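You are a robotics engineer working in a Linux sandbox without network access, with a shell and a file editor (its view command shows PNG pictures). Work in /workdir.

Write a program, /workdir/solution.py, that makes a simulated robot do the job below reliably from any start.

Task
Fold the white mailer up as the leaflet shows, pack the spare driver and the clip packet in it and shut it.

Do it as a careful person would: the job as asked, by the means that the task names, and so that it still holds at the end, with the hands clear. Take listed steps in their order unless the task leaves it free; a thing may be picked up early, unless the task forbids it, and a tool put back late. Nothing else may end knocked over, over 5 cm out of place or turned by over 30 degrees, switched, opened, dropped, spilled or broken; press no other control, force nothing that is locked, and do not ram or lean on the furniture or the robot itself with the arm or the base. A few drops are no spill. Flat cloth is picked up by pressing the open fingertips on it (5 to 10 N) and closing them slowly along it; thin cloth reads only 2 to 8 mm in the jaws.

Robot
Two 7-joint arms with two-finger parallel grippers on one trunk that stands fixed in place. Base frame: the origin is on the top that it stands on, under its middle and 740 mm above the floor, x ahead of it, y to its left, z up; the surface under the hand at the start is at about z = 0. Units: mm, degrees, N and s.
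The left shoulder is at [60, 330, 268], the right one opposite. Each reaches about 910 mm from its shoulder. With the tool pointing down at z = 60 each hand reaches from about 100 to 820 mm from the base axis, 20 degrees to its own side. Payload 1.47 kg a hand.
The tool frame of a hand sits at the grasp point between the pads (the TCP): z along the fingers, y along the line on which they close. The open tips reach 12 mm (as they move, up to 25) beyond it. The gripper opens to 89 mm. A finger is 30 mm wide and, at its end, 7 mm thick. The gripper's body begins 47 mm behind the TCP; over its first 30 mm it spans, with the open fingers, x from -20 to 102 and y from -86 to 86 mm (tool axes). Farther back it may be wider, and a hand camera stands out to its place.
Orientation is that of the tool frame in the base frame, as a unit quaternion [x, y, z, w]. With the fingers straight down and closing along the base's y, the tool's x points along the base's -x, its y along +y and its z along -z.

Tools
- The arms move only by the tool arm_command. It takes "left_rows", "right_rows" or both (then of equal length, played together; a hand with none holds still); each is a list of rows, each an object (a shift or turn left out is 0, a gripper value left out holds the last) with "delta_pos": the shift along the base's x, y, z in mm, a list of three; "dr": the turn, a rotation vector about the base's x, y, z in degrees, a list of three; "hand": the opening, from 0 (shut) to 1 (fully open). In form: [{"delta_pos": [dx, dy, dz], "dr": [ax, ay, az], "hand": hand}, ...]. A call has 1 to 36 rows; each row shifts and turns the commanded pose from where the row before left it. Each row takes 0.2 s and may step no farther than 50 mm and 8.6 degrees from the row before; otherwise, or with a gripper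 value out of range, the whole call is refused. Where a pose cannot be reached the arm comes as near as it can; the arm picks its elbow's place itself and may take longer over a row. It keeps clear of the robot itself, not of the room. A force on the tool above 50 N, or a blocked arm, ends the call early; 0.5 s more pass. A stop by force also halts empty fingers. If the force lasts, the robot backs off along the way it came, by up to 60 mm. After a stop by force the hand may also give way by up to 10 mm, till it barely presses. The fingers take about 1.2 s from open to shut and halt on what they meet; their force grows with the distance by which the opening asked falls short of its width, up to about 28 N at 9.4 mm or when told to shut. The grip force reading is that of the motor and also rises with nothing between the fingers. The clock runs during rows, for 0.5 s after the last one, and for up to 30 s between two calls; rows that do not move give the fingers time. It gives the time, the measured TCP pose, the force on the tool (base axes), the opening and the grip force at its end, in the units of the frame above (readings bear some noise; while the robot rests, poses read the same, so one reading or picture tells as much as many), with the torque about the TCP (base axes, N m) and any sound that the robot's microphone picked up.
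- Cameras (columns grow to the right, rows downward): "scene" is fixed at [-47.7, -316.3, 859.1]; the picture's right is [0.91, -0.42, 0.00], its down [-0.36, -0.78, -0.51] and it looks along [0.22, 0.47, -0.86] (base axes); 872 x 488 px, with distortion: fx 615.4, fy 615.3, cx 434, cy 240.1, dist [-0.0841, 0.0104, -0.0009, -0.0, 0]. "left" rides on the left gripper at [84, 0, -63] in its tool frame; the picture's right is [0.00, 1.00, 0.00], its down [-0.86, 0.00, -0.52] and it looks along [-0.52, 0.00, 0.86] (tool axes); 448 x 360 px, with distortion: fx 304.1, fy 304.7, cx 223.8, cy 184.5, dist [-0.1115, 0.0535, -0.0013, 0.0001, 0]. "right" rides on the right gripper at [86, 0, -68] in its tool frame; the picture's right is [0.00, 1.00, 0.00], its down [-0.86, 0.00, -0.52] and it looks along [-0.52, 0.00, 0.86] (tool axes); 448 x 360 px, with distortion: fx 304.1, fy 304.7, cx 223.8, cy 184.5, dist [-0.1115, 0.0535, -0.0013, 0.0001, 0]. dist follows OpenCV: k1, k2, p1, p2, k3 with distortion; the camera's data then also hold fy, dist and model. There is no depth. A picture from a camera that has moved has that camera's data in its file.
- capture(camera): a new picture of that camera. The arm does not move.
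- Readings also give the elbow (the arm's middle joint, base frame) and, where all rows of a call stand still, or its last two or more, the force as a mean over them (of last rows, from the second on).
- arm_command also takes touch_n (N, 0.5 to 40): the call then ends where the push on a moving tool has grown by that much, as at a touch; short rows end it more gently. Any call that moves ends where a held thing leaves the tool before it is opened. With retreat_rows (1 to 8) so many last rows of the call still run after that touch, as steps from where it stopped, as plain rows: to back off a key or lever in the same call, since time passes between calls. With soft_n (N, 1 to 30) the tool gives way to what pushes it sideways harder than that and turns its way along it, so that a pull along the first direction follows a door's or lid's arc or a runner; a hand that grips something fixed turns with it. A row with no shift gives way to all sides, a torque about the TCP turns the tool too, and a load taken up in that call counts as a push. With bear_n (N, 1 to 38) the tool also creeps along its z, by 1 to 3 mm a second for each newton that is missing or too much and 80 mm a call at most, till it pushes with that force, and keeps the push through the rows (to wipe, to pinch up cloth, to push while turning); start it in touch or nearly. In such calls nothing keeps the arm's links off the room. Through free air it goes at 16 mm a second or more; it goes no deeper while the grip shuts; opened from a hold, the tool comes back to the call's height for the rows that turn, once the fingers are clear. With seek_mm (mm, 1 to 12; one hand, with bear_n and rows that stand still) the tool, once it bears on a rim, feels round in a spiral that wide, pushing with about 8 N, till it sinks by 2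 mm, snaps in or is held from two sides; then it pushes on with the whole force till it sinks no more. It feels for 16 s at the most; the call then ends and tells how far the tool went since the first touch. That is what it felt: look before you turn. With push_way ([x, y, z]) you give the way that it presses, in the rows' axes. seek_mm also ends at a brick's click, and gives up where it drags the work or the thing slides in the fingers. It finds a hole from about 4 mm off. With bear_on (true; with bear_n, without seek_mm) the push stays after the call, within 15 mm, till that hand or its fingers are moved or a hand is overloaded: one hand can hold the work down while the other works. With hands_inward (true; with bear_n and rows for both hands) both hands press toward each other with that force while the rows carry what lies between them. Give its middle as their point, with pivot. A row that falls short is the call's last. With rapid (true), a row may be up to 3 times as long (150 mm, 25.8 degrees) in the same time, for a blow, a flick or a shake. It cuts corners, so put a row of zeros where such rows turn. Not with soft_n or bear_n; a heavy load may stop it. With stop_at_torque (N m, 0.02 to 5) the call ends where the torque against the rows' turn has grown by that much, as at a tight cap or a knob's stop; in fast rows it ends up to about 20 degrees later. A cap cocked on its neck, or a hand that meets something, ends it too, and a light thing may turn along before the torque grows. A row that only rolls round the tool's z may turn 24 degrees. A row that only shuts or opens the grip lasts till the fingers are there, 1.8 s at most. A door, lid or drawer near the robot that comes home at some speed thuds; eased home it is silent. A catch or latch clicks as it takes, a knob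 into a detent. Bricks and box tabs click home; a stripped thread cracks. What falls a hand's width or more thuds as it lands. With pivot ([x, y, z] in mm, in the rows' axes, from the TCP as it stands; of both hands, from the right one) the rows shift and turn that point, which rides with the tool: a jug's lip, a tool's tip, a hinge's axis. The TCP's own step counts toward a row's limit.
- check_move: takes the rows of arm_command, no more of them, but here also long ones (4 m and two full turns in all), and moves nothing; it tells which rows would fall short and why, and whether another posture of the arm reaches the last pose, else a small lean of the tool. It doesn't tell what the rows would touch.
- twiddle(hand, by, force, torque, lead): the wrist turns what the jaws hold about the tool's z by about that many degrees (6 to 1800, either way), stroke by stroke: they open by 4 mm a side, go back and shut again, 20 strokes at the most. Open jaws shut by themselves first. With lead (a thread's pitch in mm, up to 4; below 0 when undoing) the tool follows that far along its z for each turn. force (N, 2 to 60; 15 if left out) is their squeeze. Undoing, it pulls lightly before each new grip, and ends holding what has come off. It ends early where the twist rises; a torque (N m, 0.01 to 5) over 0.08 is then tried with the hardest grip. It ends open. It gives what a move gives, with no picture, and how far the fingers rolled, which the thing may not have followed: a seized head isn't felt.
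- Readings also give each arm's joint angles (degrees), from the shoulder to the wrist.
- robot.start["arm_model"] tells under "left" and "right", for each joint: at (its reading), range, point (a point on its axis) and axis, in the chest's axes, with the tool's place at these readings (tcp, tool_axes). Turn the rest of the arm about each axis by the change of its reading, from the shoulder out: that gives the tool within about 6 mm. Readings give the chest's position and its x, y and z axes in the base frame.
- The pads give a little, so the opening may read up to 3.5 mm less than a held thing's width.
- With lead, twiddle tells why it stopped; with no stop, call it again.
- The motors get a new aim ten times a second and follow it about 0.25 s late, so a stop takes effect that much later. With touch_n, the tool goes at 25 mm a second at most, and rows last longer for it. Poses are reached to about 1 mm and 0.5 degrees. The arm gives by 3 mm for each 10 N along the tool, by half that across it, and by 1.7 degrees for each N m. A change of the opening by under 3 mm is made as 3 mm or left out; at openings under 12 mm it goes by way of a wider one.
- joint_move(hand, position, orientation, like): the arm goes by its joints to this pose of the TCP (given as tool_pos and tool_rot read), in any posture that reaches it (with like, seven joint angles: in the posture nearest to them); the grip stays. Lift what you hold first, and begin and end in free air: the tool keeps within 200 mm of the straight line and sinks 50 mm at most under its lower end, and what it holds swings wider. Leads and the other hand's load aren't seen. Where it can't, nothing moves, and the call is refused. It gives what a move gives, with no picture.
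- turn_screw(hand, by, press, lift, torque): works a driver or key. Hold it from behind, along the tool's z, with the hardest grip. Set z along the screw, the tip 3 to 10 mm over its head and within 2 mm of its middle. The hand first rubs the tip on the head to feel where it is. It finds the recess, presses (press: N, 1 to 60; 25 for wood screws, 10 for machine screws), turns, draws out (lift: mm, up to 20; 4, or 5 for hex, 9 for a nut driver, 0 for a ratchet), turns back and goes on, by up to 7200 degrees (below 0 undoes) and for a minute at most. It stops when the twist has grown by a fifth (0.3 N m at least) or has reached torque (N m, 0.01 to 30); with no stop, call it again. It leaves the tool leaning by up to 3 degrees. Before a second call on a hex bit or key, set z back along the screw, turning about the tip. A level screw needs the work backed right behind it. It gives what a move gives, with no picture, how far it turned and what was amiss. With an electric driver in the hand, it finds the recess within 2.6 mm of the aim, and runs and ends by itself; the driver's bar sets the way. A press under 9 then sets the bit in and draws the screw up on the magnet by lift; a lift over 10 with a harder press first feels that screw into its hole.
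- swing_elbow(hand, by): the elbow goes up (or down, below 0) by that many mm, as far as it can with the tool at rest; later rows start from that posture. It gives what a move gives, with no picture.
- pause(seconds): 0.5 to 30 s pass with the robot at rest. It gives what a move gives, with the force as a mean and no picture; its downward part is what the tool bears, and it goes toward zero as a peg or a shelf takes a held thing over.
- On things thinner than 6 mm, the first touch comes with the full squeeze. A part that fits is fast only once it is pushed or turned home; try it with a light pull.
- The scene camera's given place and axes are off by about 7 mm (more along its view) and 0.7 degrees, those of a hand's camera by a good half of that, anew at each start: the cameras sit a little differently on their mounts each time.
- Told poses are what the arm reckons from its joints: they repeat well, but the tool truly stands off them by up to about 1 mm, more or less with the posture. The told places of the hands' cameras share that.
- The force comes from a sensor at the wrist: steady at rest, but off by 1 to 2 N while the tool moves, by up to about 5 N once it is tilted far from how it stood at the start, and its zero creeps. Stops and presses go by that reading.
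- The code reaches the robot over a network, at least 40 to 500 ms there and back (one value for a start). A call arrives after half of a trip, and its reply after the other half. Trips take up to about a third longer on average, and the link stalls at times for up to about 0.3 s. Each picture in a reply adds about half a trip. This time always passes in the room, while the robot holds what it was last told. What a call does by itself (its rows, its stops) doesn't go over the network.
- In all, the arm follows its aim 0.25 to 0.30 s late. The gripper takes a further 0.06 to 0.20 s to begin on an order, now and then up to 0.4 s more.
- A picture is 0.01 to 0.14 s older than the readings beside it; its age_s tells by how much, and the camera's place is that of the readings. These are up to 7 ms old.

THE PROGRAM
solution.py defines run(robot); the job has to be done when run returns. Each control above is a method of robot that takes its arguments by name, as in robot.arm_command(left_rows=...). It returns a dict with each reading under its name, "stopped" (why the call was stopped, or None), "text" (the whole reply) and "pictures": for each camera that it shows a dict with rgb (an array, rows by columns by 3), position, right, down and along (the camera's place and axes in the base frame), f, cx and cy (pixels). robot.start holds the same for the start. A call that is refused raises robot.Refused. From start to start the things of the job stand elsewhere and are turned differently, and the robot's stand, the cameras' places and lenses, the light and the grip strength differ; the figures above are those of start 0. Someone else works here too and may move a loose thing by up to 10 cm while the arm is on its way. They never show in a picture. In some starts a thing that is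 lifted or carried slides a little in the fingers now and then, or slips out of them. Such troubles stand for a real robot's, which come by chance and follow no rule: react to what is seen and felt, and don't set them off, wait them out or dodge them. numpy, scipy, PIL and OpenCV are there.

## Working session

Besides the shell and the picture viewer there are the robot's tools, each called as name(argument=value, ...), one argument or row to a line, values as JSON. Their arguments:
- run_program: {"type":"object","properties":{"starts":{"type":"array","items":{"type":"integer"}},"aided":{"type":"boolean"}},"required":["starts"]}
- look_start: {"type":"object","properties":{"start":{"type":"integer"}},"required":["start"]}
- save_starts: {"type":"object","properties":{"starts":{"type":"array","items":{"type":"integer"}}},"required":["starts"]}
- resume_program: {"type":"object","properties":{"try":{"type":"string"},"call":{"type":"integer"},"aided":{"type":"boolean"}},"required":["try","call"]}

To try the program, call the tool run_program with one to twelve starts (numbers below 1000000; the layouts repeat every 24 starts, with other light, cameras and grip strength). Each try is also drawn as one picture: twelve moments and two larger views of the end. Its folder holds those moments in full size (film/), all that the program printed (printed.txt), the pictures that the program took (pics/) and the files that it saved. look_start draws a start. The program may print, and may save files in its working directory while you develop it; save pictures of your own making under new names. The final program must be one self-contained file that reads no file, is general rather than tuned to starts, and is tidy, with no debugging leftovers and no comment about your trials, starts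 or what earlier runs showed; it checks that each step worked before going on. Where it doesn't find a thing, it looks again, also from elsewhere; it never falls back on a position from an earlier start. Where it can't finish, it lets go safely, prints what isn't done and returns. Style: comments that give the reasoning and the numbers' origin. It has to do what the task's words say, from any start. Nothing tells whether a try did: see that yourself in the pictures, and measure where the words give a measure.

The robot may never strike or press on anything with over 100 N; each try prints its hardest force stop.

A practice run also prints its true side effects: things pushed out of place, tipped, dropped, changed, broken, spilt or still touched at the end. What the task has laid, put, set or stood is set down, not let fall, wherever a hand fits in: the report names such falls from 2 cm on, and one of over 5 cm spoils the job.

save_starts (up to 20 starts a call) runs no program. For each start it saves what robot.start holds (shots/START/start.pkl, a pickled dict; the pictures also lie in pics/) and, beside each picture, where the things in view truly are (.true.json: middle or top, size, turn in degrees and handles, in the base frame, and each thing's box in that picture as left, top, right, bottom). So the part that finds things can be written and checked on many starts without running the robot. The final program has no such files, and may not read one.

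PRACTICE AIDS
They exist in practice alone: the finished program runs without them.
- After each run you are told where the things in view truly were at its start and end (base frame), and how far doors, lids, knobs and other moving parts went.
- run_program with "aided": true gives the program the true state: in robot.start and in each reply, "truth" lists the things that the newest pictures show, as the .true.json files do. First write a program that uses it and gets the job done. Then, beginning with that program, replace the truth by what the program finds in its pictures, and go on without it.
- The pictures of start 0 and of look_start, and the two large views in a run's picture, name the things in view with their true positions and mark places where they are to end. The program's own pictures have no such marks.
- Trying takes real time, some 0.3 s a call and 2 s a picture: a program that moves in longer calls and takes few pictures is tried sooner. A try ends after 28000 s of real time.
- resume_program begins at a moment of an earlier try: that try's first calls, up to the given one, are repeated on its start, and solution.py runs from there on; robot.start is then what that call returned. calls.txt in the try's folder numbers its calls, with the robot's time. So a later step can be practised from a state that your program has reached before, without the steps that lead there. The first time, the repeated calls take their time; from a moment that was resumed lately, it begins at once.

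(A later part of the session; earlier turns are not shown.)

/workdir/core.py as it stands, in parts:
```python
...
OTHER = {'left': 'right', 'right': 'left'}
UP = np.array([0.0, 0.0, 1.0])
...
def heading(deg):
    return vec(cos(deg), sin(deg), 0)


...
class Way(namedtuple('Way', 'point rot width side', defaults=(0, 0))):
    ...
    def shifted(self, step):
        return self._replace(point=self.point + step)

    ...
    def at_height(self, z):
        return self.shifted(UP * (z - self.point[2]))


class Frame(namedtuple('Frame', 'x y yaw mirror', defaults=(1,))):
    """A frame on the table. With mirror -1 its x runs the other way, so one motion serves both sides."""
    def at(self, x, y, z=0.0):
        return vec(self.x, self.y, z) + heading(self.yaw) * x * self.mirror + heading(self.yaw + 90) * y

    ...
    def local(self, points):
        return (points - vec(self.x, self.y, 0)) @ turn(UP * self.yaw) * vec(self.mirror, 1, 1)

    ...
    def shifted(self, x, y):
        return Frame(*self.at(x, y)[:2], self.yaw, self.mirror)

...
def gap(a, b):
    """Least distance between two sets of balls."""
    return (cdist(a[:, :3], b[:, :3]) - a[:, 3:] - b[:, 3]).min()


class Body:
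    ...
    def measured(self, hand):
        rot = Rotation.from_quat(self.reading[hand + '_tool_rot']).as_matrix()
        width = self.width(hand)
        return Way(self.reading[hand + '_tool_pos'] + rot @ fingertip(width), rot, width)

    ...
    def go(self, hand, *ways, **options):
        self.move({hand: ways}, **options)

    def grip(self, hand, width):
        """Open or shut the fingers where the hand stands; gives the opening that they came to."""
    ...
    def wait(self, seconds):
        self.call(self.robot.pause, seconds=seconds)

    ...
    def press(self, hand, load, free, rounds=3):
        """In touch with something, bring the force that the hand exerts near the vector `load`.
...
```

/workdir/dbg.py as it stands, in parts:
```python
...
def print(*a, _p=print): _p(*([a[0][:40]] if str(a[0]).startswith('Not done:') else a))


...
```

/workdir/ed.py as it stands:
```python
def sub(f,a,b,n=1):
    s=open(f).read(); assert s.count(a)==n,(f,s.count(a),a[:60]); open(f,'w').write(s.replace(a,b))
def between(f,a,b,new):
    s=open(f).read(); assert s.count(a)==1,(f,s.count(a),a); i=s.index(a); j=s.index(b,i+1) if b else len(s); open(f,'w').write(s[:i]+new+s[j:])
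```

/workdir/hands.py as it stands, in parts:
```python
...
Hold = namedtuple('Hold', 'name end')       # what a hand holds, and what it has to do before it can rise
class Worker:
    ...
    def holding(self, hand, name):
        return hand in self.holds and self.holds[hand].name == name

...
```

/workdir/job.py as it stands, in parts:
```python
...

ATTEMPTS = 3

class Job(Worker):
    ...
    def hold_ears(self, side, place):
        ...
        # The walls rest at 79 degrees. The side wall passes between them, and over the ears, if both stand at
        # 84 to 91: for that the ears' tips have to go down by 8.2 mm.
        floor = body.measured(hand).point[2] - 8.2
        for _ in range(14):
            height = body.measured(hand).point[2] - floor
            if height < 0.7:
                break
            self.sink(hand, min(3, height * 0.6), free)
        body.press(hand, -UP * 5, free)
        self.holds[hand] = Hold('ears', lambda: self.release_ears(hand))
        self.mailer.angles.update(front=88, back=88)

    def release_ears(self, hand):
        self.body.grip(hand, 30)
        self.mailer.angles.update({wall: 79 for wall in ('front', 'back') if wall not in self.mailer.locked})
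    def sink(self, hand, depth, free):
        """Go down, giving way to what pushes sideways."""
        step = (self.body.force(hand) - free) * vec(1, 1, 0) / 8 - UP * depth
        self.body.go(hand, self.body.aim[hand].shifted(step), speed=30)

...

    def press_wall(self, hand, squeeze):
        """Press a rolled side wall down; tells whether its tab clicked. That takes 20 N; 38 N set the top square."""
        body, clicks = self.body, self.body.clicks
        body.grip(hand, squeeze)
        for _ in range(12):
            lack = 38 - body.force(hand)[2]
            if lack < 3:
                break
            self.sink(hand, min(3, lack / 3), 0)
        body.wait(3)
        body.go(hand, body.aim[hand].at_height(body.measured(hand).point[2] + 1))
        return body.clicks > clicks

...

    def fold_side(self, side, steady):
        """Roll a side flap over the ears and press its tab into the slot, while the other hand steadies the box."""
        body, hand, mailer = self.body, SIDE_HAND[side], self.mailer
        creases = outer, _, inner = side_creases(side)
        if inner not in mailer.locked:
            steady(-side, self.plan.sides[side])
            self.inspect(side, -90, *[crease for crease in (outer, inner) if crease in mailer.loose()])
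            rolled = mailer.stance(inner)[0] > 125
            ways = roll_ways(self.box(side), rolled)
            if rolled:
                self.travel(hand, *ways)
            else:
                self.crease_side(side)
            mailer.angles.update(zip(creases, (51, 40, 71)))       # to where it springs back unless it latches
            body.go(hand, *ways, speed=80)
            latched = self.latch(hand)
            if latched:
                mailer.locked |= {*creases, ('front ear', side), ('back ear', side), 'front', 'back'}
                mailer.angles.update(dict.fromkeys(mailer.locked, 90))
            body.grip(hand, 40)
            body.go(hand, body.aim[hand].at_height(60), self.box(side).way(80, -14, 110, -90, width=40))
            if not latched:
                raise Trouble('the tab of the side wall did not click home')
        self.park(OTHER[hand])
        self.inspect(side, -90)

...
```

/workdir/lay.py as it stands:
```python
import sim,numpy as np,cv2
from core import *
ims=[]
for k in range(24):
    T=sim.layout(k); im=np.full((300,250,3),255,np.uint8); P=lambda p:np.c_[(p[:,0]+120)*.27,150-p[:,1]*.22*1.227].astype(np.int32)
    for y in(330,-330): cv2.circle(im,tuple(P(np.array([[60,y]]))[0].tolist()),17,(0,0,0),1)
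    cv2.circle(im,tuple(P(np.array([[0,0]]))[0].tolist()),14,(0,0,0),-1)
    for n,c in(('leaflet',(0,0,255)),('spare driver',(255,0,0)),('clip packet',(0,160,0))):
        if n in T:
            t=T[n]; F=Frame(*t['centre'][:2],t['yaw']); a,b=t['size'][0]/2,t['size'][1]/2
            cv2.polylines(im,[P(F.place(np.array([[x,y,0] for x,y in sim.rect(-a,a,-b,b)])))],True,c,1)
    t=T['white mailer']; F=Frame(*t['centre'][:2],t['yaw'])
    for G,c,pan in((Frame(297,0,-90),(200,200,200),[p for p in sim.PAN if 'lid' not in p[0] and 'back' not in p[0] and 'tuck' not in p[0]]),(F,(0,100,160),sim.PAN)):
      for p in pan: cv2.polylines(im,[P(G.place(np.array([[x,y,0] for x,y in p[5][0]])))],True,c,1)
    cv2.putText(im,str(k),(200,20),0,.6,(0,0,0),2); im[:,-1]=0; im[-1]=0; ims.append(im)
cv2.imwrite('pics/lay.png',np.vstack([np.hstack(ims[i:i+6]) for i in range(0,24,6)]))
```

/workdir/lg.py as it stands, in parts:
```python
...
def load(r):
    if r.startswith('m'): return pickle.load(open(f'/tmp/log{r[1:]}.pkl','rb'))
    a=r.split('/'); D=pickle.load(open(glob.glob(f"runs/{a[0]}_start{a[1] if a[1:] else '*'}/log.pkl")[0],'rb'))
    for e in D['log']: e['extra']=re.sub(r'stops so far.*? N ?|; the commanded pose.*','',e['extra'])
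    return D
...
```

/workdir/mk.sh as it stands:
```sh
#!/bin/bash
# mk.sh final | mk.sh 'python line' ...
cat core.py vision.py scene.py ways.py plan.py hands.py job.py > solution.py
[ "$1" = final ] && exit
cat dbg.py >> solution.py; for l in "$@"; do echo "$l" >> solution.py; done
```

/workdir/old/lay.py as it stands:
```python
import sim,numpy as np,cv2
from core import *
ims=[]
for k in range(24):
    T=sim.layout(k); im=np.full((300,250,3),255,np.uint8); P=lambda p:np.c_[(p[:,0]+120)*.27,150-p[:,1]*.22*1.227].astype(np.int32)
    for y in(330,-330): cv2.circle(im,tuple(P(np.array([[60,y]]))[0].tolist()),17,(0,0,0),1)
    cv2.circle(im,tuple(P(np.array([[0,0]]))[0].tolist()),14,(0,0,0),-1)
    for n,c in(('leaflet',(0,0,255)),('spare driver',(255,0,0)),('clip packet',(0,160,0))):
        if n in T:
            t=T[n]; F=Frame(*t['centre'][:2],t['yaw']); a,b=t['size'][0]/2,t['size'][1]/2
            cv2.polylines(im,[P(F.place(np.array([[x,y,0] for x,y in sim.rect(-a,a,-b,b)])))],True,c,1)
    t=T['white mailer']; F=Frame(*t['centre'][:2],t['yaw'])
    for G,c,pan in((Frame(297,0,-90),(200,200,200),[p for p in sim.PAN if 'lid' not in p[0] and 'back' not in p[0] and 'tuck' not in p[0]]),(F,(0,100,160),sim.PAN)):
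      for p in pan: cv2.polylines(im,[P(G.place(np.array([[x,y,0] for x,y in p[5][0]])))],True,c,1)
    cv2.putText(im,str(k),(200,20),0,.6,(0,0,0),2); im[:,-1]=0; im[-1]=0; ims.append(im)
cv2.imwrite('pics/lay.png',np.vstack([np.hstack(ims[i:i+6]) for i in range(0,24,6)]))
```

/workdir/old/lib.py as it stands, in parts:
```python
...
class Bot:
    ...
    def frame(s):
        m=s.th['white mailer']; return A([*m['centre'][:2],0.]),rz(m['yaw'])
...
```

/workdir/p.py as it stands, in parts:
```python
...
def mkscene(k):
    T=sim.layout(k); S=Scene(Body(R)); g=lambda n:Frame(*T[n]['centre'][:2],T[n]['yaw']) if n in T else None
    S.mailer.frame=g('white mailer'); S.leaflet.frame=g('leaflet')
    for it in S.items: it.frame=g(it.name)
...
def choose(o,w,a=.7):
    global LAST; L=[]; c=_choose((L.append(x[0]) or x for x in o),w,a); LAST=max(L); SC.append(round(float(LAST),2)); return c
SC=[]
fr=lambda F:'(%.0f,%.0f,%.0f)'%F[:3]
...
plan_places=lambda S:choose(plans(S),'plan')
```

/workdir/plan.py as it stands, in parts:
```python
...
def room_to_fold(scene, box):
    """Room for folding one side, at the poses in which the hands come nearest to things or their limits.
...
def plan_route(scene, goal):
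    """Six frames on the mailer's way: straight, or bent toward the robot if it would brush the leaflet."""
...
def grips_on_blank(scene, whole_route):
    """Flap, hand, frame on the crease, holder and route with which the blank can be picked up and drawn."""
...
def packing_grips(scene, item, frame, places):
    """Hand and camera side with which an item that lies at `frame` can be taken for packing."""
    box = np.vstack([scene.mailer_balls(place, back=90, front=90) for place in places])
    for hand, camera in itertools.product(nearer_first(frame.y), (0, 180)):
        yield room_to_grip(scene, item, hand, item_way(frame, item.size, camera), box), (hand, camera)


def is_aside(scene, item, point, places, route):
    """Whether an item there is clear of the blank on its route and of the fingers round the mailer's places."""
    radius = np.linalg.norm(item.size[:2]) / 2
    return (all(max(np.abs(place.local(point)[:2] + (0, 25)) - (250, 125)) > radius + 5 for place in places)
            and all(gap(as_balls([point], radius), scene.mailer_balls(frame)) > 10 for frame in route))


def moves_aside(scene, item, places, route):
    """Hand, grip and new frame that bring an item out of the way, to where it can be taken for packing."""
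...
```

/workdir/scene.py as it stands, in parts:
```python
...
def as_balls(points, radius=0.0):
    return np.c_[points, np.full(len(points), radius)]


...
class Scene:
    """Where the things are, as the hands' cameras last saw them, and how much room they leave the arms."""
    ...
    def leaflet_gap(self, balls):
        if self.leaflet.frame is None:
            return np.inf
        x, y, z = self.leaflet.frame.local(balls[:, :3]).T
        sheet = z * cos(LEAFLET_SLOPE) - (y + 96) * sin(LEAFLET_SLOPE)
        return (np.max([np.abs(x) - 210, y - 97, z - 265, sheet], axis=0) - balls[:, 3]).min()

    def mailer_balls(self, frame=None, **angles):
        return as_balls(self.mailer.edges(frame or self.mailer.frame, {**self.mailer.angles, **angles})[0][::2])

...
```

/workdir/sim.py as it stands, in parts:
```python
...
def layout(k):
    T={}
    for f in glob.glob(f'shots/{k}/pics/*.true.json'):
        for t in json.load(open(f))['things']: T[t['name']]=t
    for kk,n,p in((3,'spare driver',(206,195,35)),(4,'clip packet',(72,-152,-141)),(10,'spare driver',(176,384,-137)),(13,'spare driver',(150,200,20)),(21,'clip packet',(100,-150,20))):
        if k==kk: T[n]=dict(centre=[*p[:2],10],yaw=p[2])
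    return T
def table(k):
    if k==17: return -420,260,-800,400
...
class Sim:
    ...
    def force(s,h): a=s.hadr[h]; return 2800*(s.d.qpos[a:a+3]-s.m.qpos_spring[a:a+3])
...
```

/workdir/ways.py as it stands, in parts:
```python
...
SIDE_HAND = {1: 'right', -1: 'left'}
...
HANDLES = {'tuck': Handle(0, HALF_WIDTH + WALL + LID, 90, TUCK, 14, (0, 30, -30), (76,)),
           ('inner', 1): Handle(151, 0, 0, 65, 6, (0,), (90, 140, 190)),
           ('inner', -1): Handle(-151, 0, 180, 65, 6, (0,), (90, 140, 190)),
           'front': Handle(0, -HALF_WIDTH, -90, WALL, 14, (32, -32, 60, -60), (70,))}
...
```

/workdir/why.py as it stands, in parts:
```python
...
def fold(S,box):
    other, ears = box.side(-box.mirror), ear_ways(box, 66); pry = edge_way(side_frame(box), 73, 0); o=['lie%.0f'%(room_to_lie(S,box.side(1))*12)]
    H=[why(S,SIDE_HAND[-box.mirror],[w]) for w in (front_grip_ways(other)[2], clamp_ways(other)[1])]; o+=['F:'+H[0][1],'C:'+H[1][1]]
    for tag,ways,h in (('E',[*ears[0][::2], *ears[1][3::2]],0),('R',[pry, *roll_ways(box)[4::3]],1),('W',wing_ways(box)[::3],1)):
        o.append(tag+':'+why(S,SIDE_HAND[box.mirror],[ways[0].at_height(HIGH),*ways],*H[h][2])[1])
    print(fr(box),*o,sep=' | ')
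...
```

```bash
cd /workdir && cat > /tmp/e.py <<'E'
from ed import *
between('job.py','    def press_wall(self','    def fold_side(','''    def press_wall(self, hand, squeeze, newtons):
        """Press a rolled side wall down with the palm; gives the height that the fingertips came down to."""
        body = self.body
        body.grip(hand, squeeze)
        for _ in range(12):
            lack = newtons - body.force(hand)[2]
            if lack < 3:
                break
            self.sink(hand, min(3, lack / 3), 0)
        body.wait(3)
        height = body.measured(hand).point[2]
        body.go(hand, body.aim[hand].at_height(height + 1))
        return height

    def latch(self, hand):
        """Press until the tab has clicked into its slot and the wall's top is square; tells whether it clicked.

        If the tab sticks on the floor, the jaws draw it in with their full force. If the wall still jams, it is caught
        on a front or back wall that leans in, and those spring back once the other hand eases its grip on the ears.
        """
        body, clicks = self.body, self.body.clicks
        for count, squeeze in enumerate((7, 0, 7, 0, 0, 7)):
            if count == 2:
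                body.go(hand, body.aim[hand].shifted(UP * 3))
                if self.holding(OTHER[hand], 'ears'):
                    body.grip(OTHER[hand], 14)
                body.grip(hand, 16)
            # The click takes about 20 N; at 38 N the top is square, with the fingertips 15 mm over the table.
            if self.press_wall(hand, squeeze, 43 if count else 38) < 17 and body.clicks > clicks:
                break
        return body.clicks > clicks

''')
sub('job.py',"""        body.press(hand, -UP * 5, free)
        self.holds[hand] = Hold('ears'""","""        body.press(hand, -UP * 5, free)
        for _ in range(3):      # ears that stuck on the way have then slipped too far
            height = body.measured(hand).point[2] - floor
            if height < -0.7:
                self.sink(hand, height, free)
        self.holds[hand] = Hold('ears'""")
sub('job.py','ATTEMPTS = 3','ATTEMPTS = 5')
E
PYTHONPATH=. python /tmp/e.py; ls runs/059_start41/film | head -20
```

```text
00_0s.png
01_13s.png
02_21s.png
03_33s.png
04_60s.png
05_67s.png
06_79s.png
07_87s.png
08_120s.png
09_135s.png
10_143s.png
11_172s.png
```

View /workdir/runs/059_start41/film.png

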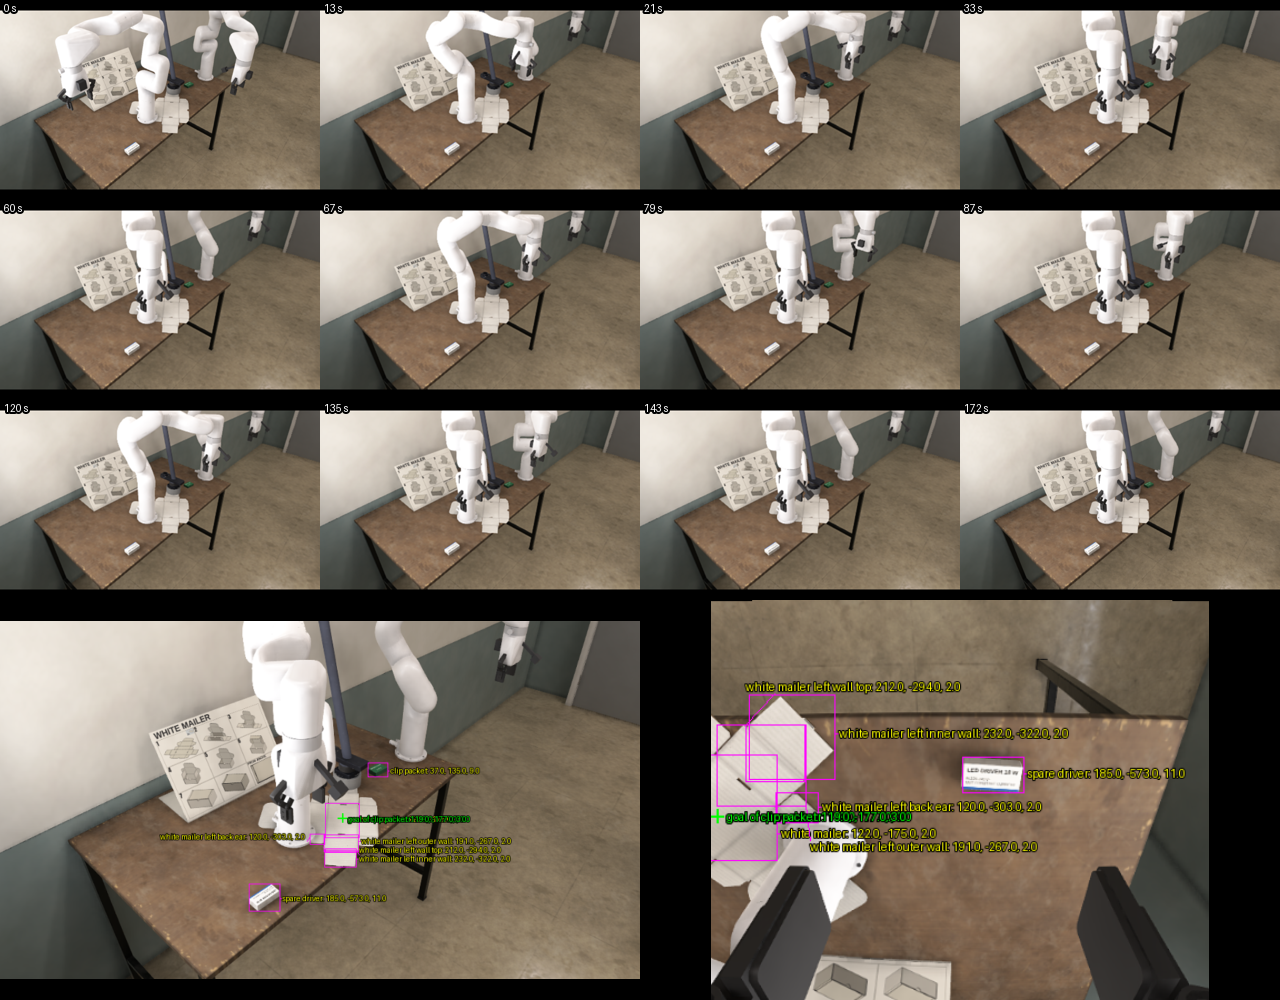

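```bash
cd /workdir && cat pl.py why.py all.sh | cut -c1-220; wc -l sim.py; python - <<'E'
import pickle
s=pickle.load(open('shots/17/start.pkl','rb'))
print(s['arm_model']['left']['range'], s['arm_model']['right']['range'])
from lg import *
E
cat shots/17/pics/*.true.json | python -c "
import sys,re
s=sys.stdin.read(); print(re.findall(r'\"name\": \"leaflet\".{0,300}',s,re.S)[:1])" | cut -c1-400
```

```text
exec(open('p.py').read())
for k in map(int,sys.argv[1:]):
    S=mkscene(k); SC.clear(); t=time.time(); o=[]
    try:
        P=plan_places(S); PL=[P.work,*P.sides.values()]; o+=[*map(fr,PL),fr(P.staging),P.holder]; route=plan_route(S,P.staging); both=route+[Frame(*(np.array(P.staging[:3])*.5+np.array(P.work[:3])*.5))]
        for it in S.items:
            if is_aside(S,it,it.frame.at(0,0),PL,both) and any(r>.4 for r,_ in packing_grips(S,it,it.frame,PL)): o.append('stay'); continue
            h,w,F=choose(moves_aside(S,it,PL,both),it.name); it.frame=F; o+=[h[0]+'%.0f/%.0f'%(np.degrees(np.arccos(-w.rot[2,2])),w.width)]
        for i in range(3):
            f,h,hg,hw,rt=choose(grips_on_blank(S,plan_route(S,P.staging)),'blank'); L=S.mailer.frame.local; o+=['|',f[0][0]+h[0]]; S.mailer.frame=rt[-1]
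            if f=='tuck': break
            S.mailer.angles[f]=50
    except Trouble as e: o.append(e)
    print(k,*o,SC,round(time.time()-t))
"""why.py LAYOUT SIDE x,y,yaw ... : what limits the room"""
exec(open('p.py').read())
def why(S,hand,ways,*obs):
    arm=S.body.arm[hand]; best=(-99,'noIK',[])
    for e,path in arm.postures(ways):
        B=[arm.balls(q,w.width) for q,w in zip(path,ways)]
        g={'sh':[gap(b[SHOULDER],b[FOREARM]) for b in B],'ma':[gap(b[6:],MAST) for b in B],'le':[S.leaflet_gap(b) for b in B],'wa':[S.ahead-(b[:,0]+b[:,3]).max() for b in B]}
        if obs: g['ot']=[gap(b[6:],np.vstack(obs)) for b in B]
        c=min(min(v) for v in g.values())/AMPLE; room=e*min(1,c) if c>0 else c+e-1
        t=''.join('%s%d@%d '%(k,min(v),np.argmin(v)) for k,v in g.items() if min(v)<8)+('e%.1f@%d'%(e,np.argmin([arm.ease(q) for q in path])) if e<.6 else '')
        if room>best[0]: best=(room,t.strip() or 'ok',B)
    return best
def fold(S,box):
    other, ears = box.side(-box.mirror), ear_ways(box, 66); pry = edge_way(side_frame(box), 73, 0); o=['lie%.0f'%(room_to_lie(S,box.side(1))*12)]
    H=[why(S,SIDE_HAND[-box.mirror],[w]) for w in (front_grip_ways(other)[2], clamp_ways(other)[1])]; o+=['F:'+H[0][1],'C:'+H[1][1]]
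    for tag,ways,h in (('E',[*ears[0][::2], *ears[1][3::2]],0),('R',[pry, *roll_ways(box)[4::3]],1),('W',wing_ways(box)[::3],1)):
        o.append(tag+':'+why(S,SIDE_HAND[box.mirror],[ways[0].at_height(HIGH),*ways],*H[h][2])[1])
    print(fr(box),*o,sep=' | ')
if __name__=='__main__':
    S=mkscene(int(sys.argv[1]))
    for a in sys.argv[3:]: fold(S,Frame(*eval(a)).side(int(sys.argv[2])))
#!/bin/bash
# all.sh "layouts" args...
export OMP_NUM_THREADS=1 OPENBLAS_NUM_THREADS=1; L=$1; shift
echo $L | tr ' ' '\n' | xargs -P2 -I{} sh -c "python3 t.py {} $* > /tmp/o{} 2>&1"
206 sim.py
[[-175.0, 175.0], [-116.0, 118.0], [-175.0, 175.0], [-3.0, 181.0], [-175.0, 175.0], [-95.0, 178.0], [-175.0, 175.0]] [[-175.0, 175.0], [-116.0, 118.0], [-175.0, 175.0], [-3.0, 181.0], [-175.0, 175.0], [-95.0, 178.0], [-175.0, 175.0]]
[]
```

View /workdir/shots/17/pics/000_scene.png

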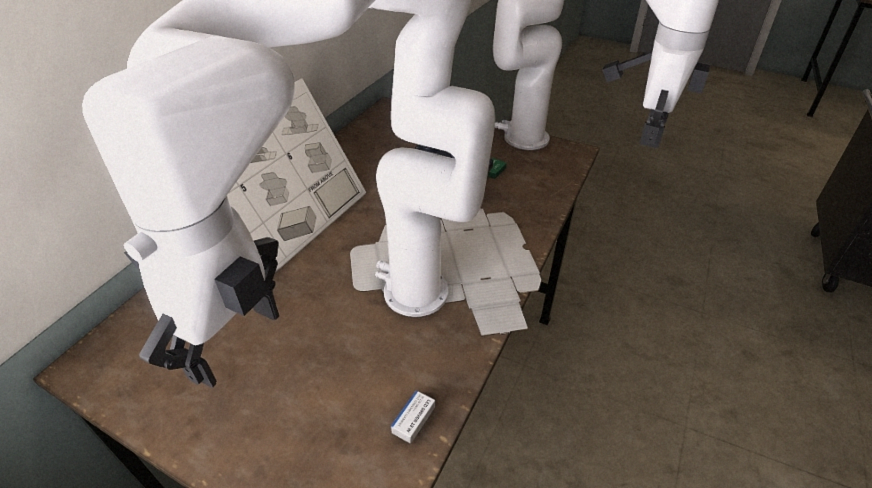

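```bash
cd /workdir && cat p.py | cut -c1-240; cat lay.py | cut -c1-200 | grep -n "17\|def\|#" | head; python - <<'E'
from lg import *
D=load('059/41'); print([ (k,v) for k,v in D['log'][-1]['truth'].items() if k in('leaflet',)])
E
```

```text
import pickle,sys,time,sim
for f in 'core vision scene ways plan'.split(): exec(compile(open(f+'.py').read(),f+'.py','exec'))
np.set_printoptions(precision=1,suppress=True,linewidth=200)
class R: start=pickle.load(open('shots/0/start.pkl','rb'))
def mkscene(k):
    T=sim.layout(k); S=Scene(Body(R)); g=lambda n:Frame(*T[n]['centre'][:2],T[n]['yaw']) if n in T else None
    S.mailer.frame=g('white mailer'); S.leaflet.frame=g('leaflet')
    for it in S.items: it.frame=g(it.name)
    x0,x1,y0,y1=sim.table(k); S.table=np.array([[-1,0,x0],[1,0,-x1],[0,-1,y0],[0,1,-y1]],float); S.ahead=max(560,x1-5); return S
_choose=choose
def choose(o,w,a=.7):
    global LAST; L=[]; c=_choose((L.append(x[0]) or x for x in o),w,a); LAST=max(L); SC.append(round(float(LAST),2)); return c
SC=[]
fr=lambda F:'(%.0f,%.0f,%.0f)'%F[:3]
def detail(S,hand,ways,tag,*obs):
    arm=S.body.arm[hand]; e,path=max(arm.postures(ways),key=lambda x:x[0],default=(0,None))
    if not path: print(tag,hand,'no path'); return
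    B=[arm.balls(q,w.width) for q,w in zip(path,ways)]
    print(tag,hand[0],'ease',[int(100*arm.ease(q)) for q in path],'col %.0f mast %.0f leaf %.0f'%(min(gap(b[SHOULDER],b[FOREARM]) for b in B),min(gap(b[6:],MAST) for b in B),min(S.leaflet_gap(b) for b in B)),[round(min(gap(b[6:],o) for b in
    return np.vstack(B)
def fold(S,work,sides=(1,-1)):
  for side in sides:
    box = work.side(side)
    ears = ear_ways(box, 79 if side == leaflet_side(S, work) else 60)
    pry = edge_way(hinge_frame(box, ('inner', 1), camera=-90), 73, 0)
    for tag,ways in zip('ear side wing front'.split(),([*ears[0][::2], *ears[1][3::2]], [pry, *roll_ways(box)[4::3]], wing_ways(box)[::3],[edge_way(hinge_frame(box.side(-side), 'front', -32, -90), 71, 0)])):
        detail(S,SIDE_HAND[side],[ways[0].at_height(HIGH), *ways],tag)
def rais(S,box):
    hinge = hinge_frame(box, 'tuck', 30)
    ways = straddle_ways(hinge, TUCK,40)
    ways = [ways[0].at_height(HIGH), *ways[1::2], *[lifted(ways[-1], hinge, WALL + LID, a) for a in (45, 88)]]
    sw=detail(S,SIDE_HAND[-box.mirror],ways,'raise'); detail(S,SIDE_HAND[box.mirror],[floor_way(box)],'floor',sw)
plan_places=lambda S:choose(plans(S),'plan')
6:    for y in(330,-330): cv2.circle(im,tuple(P(np.array([[60,y]]))[0].tolist()),17,(0,0,0),1)
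[]
```

```bash
cd /workdir && export OMP_NUM_THREADS=1 OPENBLAS_NUM_THREADS=1 PYTHONPATH=$PYTHONPATH:. && grep -n -A12 "^def layout\|^def table" sim.py | cut -c1-220; python - <<'E'
import sim,json,numpy as np,cv2
print(sim.table(17), {k:(v['centre'],v['yaw']) for k,v in sim.layout(17).items() if 'yaw' in v})
c=json.load(open('shots/17/pics/000_scene.json')); print(c)
K=np.array([[c['f'],0,c['cx']],[0,c.get('fy',c['f']),c['cy']],[0,0,1]])
def g(u,v,z=0):
    x,y=cv2.undistortPoints(np.array([[[u,v]]],float),K,np.array(c['dist']))[0,0]; d=x*np.array(c['right'])+y*np.array(c['down'])+np.array(c['along']); p=np.array(c['position']); return (p+d*(z-p[2])/d[2]).round()
for n,p in dict(backcorner=(35,379),frontfar=(598,150),front=(440,470),side=(135,487),backfar=(388,96),leafR=(366,192),leafL=(280,267)).items(): print(n,g(*p))
E
```

```text
19:def layout(k):
20-    T={}
21-    for f in glob.glob(f'shots/{k}/pics/*.true.json'):
22-        for t in json.load(open(f))['things']: T[t['name']]=t
23-    for kk,n,p in((3,'spare driver',(206,195,35)),(4,'clip packet',(72,-152,-141)),(10,'spare driver',(176,384,-137)),(13,'spare driver',(150,200,20)),(21,'clip packet',(100,-150,20))):
24-        if k==kk: T[n]=dict(centre=[*p[:2],10],yaw=p[2])
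25-    return T
26:def table(k):
27-    if k==17: return -420,260,-800,400
28-    y=layout(k)['white mailer']['centre'][1]; y=np.sign(y)*min(200,abs(y)*1.3); d=50*(k in(14,18)); return -50-d,630-d,y-600,y+600
29-def hand_xml(h):
30-    fing=''
31-    for s in(1,-1):
32-        g=lambda n,x,y0,y1,s0,s1:f'<geom name="{h}.{n}{s}" type="box" size="{x/1e3} {(y1-y0)/2e3} {(s1-s0)/2e3}" pos="0 {s*(y0+y1)/2e3} {-(s0+s1)/2e3}" mass=".03" contype="{2 if h=="left" else 4}" conaffinity="{5 if h
33-        fing+=f'<body gravcomp="1"><joint name="{h}y{s}" type="slide" axis="0 {s} 0" range="0 .06" solreflimit=".004 1" stiffness="6000" damping="60"/><joint name="{h}z{s}" type="slide" axis="0 0 1" stiffness="30000" 
34-    c=f'contype="{2 if h=="left" else 4}" conaffinity="{5 if h=="left" else 3}" mass="0"'
35-    return f'''<body name="{h}" gravcomp="1"><inertial pos="0 0 0" mass="1" diaginertia=".005 .005 .005"/>'''+''.join(f'<joint name="{h}{i}" type="slide" axis="{a}" stiffness="2800" damping="100"/>' for i,a in enumera
36-<geom name="{h}.body" type="mesh" mesh="body" {c}/><geom name="{h}.wrist" type="mesh" mesh="wrist" {c}/><geom name="{h}.camera" type="box" size=".015 .021 .015" pos=".093 0 -.082" euler="0 -31 0" {c}/><geom name="{h}.
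37-def build(box,items):
38-    mesh=lambda n,V:f'<mesh name="{n}" vertex="{" ".join("%.5f"%(x/1e3) for v in V for x in v)}"/>'Traceback (most recent call last):
  File "<stdin>", line 2, in <module>
KeyError: 'centre'
```

```bash
cd /workdir && export OMP_NUM_THREADS=1 OPENBLAS_NUM_THREADS=1 PYTHONPATH=$PYTHONPATH:. && python - <<'E'
import sim,json,numpy as np,cv2
print(sim.table(17), {k:(v['centre'],v['yaw']) for k,v in sim.layout(17).items() if 'yaw' in v and 'centre' in v})
c=json.load(open('shots/17/pics/000_scene.json')); print(c)
K=np.array([[c['f'],0,c['cx']],[0,c.get('fy',c['f']),c['cy']],[0,0,1]])
def g(u,v,z=0):
    x,y=cv2.undistortPoints(np.array([[[u,v]]],float),K,np.array(c['dist']))[0,0]; d=x*np.array(c['right'])+y*np.array(c['down'])+np.array(c['along']); p=np.array(c['position']); return (p+d*(z-p[2])/d[2]).round()
for n,p in dict(backcorner=(35,379),frontfar=(598,150),front=(440,470),side=(135,487),backfar=(388,96),leafR=(366,192),leafL=(280,267)).items(): print(n,g(*p))
E
```

```text
(-420, 260, -800, 400) {'white mailer': ([122.0, -175.0, 2.0], 127.0), 'spare driver': ([185.0, -573.0, 11.0], -94.0), 'clip packet': ([37.0, 135.0, 9.0], 83.0)}
{'position': [406.3, -936.7, 749.5], 'right': [0.8898, 0.4564, 0.0], 'down': [0.3006, -0.5861, -0.7524], 'along': [-0.3434, 0.6694, -0.6587], 'f': 516.7, 'cx': 434.0, 'cy': 240.1, 'fy': 516.6, 'dist': [-0.0841, 0.0104, -0.0009, -0.0, 0], 'model': 'radial', 'age_s': 0.102}
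backcorner [-440. -827.    0.]
frontfar [248. 373.   0.]
front [ 259. -630.    0.]
side [-124. -867.    0.]
backfar [-444.  392.    0.]
leafR [-216.  -91.    0.]
leafL [-232. -398.    0.]
```

```bash
cd /workdir && export OMP_NUM_THREADS=1 OPENBLAS_NUM_THREADS=1 PYTHONPATH=$PYTHONPATH:. && cat > s17.py <<'E'
import sys; __name__='x'
exec(open('why.py').read())
S=mkscene(17); S.leaflet.frame=Frame(-320,-298,87); S.table=np.array([[-1,0,-440],[1,0,-255],[0,-1,-850],[0,1,-380]],float); S.ahead=900
_cl=Scene.clearance
Scene.clearance=lambda s,b,o:min(_cl(s,b,o),(b[:,0]-b[:,3]).min()+440)
SIDE_HAND.update({1:'left',-1:'right'})
E
cat > /tmp/a.py <<'E'
exec(open('s17.py').read())
xs=eval(sys.argv[1])
for side in (1,-1):
    R=[]
    for x in xs:
        for y in range(-240,301,30):
            for yaw in range(30,151,15):
                F=Frame(x,y,yaw); r=room_to_fold(S,F.side(side))
                if r>.3: R.append((round(r,2),fr(F)))
    print(side,len(R),*sorted(R)[::-1][:14])
E
(timeout 560 python /tmp/a.py "(150,170,190,205)" & timeout 560 python /tmp/a.py "(-200,-230,-260,-290)" > /tmp/ob; wait; cat /tmp/ob) | sed 's/np.float64//g'| cut -c1-700
```

```text
1 0
-1 0
1 0
-1 0
```

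```bash
cd /workdir && export OMP_NUM_THREADS=1 OPENBLAS_NUM_THREADS=1 PYTHONPATH=$PYTHONPATH:. && cat > /tmp/a.py <<'E'
exec(open('s17.py').read())
for side,P in ((1,[(200,y,a) for y in (-60,-120,-180) for a in (75,90,105)]+[(-240,y,a) for y in (20,100,160) for a in (45,70,90)]),(-1,[(-240,y,a) for y in (100,160) for a in (45,70,90)])):
    print(side)
    for p in P: fold(S,Frame(*p).side(side))
E
python /tmp/a.py | cut -c1-220
```

```text
1
(200,-60,75) | lie-61 | F:e0.1@0 | C:ok | E:sh4@5 e0.5@10 | R:ok | W:noIK
(200,-60,90) | lie-65 | F:e0.6@0 | C:ok | E:noIK | R:e0.2@1 | W:noIK
(200,-60,105) | lie-61 | F:ok | C:ok | E:sh-2@4 ma-50@8 e0.1@5 | R:noIK | W:noIK
(200,-120,75) | lie-61 | F:noIK | C:ok | E:e0.5@10 | R:ok | W:e0.2@1
(200,-120,90) | lie-65 | F:e0.1@0 | C:ok | E:sh-25@5 e-0.0@3 | R:ok | W:sh-21@1 e0.1@1
(200,-120,105) | lie-61 | F:ok | C:ok | E:noIK | R:e0.6@1 | W:ma-7@0 e0.4@2
(200,-180,75) | lie-61 | F:noIK | C:ok | E:ok | R:ok | W:ok
(200,-180,90) | lie-65 | F:noIK | C:ok | E:ma-13@10 e0.2@8 | R:ok | W:e0.4@3
(200,-180,105) | lie-61 | F:e0.3@0 | C:ok | E:noIK | R:ok | W:ma-9@1 e0.3@2
(-240,20,45) | lie-61 | F:le-44@0 | C:le-23@0 e0.3@0 | E:noIK | R:sh-9@1 ma-35@4 ot6@5 e0.1@1 | W:e0.0@1
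(-240,20,70) | lie-83 | F:ok | C:le-4@0 e0.5@0 | E:e0.3@4 | R:ma-7@4 e0.5@1 | W:ok
(-240,20,90) | lie-55 | F:ok | C:ma-1@0 le7@0 | E:ok | R:ok | W:ok
(-240,100,45) | lie6 | F:ok | C:e0.5@0 | E:noIK | R:noIK | W:noIK
(-240,100,70) | lie-24 | F:ok | C:ma-5@0 | E:e0.0@3 | R:sh4@1 e0.3@1 | W:ok
(-240,100,90) | lie-23 | F:ok | C:ma-34@0 | E:e0.6@1 | R:e0.4@4 | W:ok
(-240,160,45) | lie44 | F:ok | C:ok | E:noIK | R:noIK | W:noIK
(-240,160,70) | lie13 | F:ok | C:ma2@0 | E:sh-49@4 e0.0@1 | R:noIK | W:ok
(-240,160,90) | lie-0 | F:ok | C:ma4@0 | E:e0.3@1 | R:ot-5@5 e0.4@4 | W:ok
-1
(-240,100,45) | lie6 | F:ok | C:ma-3@0 | E:le-44@1 | R:ma5@1 le-61@1 ot-6@4 e0.3@5 | W:ok
(-240,100,70) | lie-24 | F:ok | C:ok | E:le-63@5 | R:le-65@1 e0.4@0 | W:le-46@2
(-240,100,90) | lie-23 | F:ok | C:sh6@0 e0.5@0 | E:ma-6@1 le-26@5 | R:ma-9@4 le-30@1 | W:le-24@1
(-240,160,45) | lie44 | F:e0.3@0 | C:ok | E:le-7@4 | R:ma-25@5 le-3@1 ot-25@5 e0.5@5 | W:ok
(-240,160,70) | lie13 | F:e0.4@0 | C:sh-26@0 e0.3@0 | E:le-45@4 | R:le-21@1 | W:le-3@1
(-240,160,90) | lie-0 | F:ok | C:sh-6@0 e-0.0@0 | E:ma-24@0 le-26@5 | R:ma5@5 le-7@1 | W:le-27@1
```

```bash
cd /workdir && export OMP_NUM_THREADS=1 OPENBLAS_NUM_THREADS=1 PYTHONPATH=$PYTHONPATH:. && python - <<'E'
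import sim
for k in range(24):
    T=sim.layout(k); s=1 if T['white mailer']['centre'][1]>0 else -1
    print(k,s,*['(%d %d %d)'%(T[n]['centre'][0],s*T[n]['centre'][1],(s*(T[n]['yaw']+90)+180)%360-180) if n in T else '-' for n in('white mailer','leaflet','spare driver','clip packet')])
E
```

```text
0 1 (70 152 5) (486 128 9) (203 370 8) (217 -117 31)
1 -1 (65 166 -17) (499 290 4) (215 -92 20) (149 590 143)
2 1 (63 157 -6) (511 124 5) (256 322 96) (75 -150 12)
3 -1 (50 172 -14) (493 214 1) (206 -195 -125) (165 449 64)
4 1 (140 155 -26) (493 230 6) (107 522 55) (72 -152 -51)
5 1 (173 56 38) (527 215 -3) (195 525 165) (113 -201 140)
6 1 (93 169 13) (518 154 7) (267 550 -5) (236 -17 -145)
7 -1 (99 165 21) (478 207 14) (117 -139 49) (190 449 155)
8 -1 (110 186 -63) (509 15 -1) (273 -116 50) (180 511 -7)
9 1 (102 154 -32) (481 115 7) (197 433 -101) (236 -105 -102)
10 1 (74 161 -56) (524 220 5) (176 384 -47) (52 -113 -25)
11 -1 (109 110 5) (505 90 2) (12 -226 -160) (112 496 40)
12 1 (83 175 -24) (488 310 15) (211 572 81) (160 -185 77)
13 -1 (137 154 12) (524 144 3) (150 -200 -110) (248 499 -5)
14 1 (3 166 -22) (412 272 13) (162 438 -116) (10 -179 93)
15 1 (140 175 33) (516 185 -6) (175 524 -41) (99 -60 -99)
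16 -1 (177 19 -19) (545 7 0) (233 -309 -106) (277 317 15)
17 -1 (122 175 143) - (185 573 4) (37 -135 -173)
18 1 (21 174 -17) (425 259 -2) (150 465 165) (187 -109 -150)
19 1 (74 164 0) (507 162 9) (60 615 -124) (160 -75 164)
20 -1 (52 164 28) (495 171 2) (144 -97 -34) (193 480 150)
21 1 (136 177 53) (503 222 7) (139 619 61) (100 -150 110)
22 1 (95 155 -14) (521 241 -6) (300 402 -38) (131 -121 161)
23 -1 (114 165 -1) (501 257 2) (198 -90 93) (17 561 -112)
```

```bash
cd /workdir && export OMP_NUM_THREADS=1 OPENBLAS_NUM_THREADS=1 PYTHONPATH=$PYTHONPATH:. && cat > rl.py <<'E'
"""rl.py SEED.. : the planner on made-up layouts"""
exec(open('p.py').read())
def made_up(k):
    r=np.random.default_rng(k); U=r.uniform; S=mkscene(0); s=r.choice((1,-1))
    while True:
        x=U(0,180); B=Frame(x,s*(U(150,188) if r.random()<.8 else U(15,150)),r.normal(-90,32)); L=Frame(np.clip(x+U(360,450),410,545),s*U(0,310),-90+s*U(-6,15))
        S.mailer.frame=B; S.leaflet.frame=L
        if S.leaflet_gap(S.mailer_balls())<5 or np.hypot(B.x,B.y)<155: continue
        P=[Frame(U(10,300),s*U(320,620),U(-180,180)),Frame(U(10,275),s*U(-310,-20),U(-180,180))][::r.choice((1,-1))]
        if all(gap(as_balls([p.at(0,0)],42),S.mailer_balls())>5 and min(np.hypot(p.x-60,abs(p.y)-330),np.hypot(p.x,p.y)+20)>135 and not (abs(B.local(p.at(0,0))[:2]-(0,70))<(130,190)).all() for p in P): break
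    for it,p in zip(S.items,P): it.frame=p
    x1=L.x+115; y=s*min(200,abs(B.y)*1.3); S.table=np.array([[-1,0,x1-690],[1,0,-x1],[0,-1,y-600],[0,1,-y-600]],float); S.ahead=max(560,x1-5); return S
if __name__=='__main__':
  for k in map(int,sys.argv[1:]):
    S=made_up(k); SC.clear(); t=time.time(); o=[fr(S.mailer.frame),fr(S.leaflet.frame),*[fr(i.frame) for i in S.items],'>']
    try:
        P=plan_places(S); PL=[P.work,*P.sides.values()]; o+=[*dict.fromkeys(map(fr,PL))]
        for i in range(4):
            route=plan_route(S,P.staging); both=[S.mailer.frame]+route+[Frame(*(np.array(P.staging[:3])*.5+np.array(P.work[:3])*.5))]
            for it in S.items:
                if is_aside(S,it,it.frame.at(0,0),PL,both) and any(r>.5 for r,_ in packing_grips(S,it,it.frame,PL)): continue
                h,w,F=choose(moves_aside(S,it,PL,both),it.name); it.frame=F; o+=[h[0]+'%.0f'%(np.degrees(np.arccos(-w.rot[2,2])))]
            f,h,hg,hw,rt=choose(grips_on_blank(S,route),'blank'); o+=['|',f[0][0]+h[0]]; S.mailer.frame=rt[-1]
            if f=='tuck': break
            S.mailer.angles[f]=45; S.mailer.frame=S.mailer.frame.shifted(*(heading(HANDLES[f].out)*-20)[:2])
        else: o.append('NEVER')
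    except Trouble as e: o.append('FAIL '+str(e)[19:])
    print(k,*o,'min',min(SC,default=0),'%ds'%(time.time()-t),flush=True)
E
(nohup python rl.py $(seq 100 139) > /tmp/rl1 2>&1 &) ; (nohup python rl.py $(seq 140 179) > /tmp/rl2 2>&1 &); ./mk.sh ATTEMPTS=5
```

```text
(no output)
```

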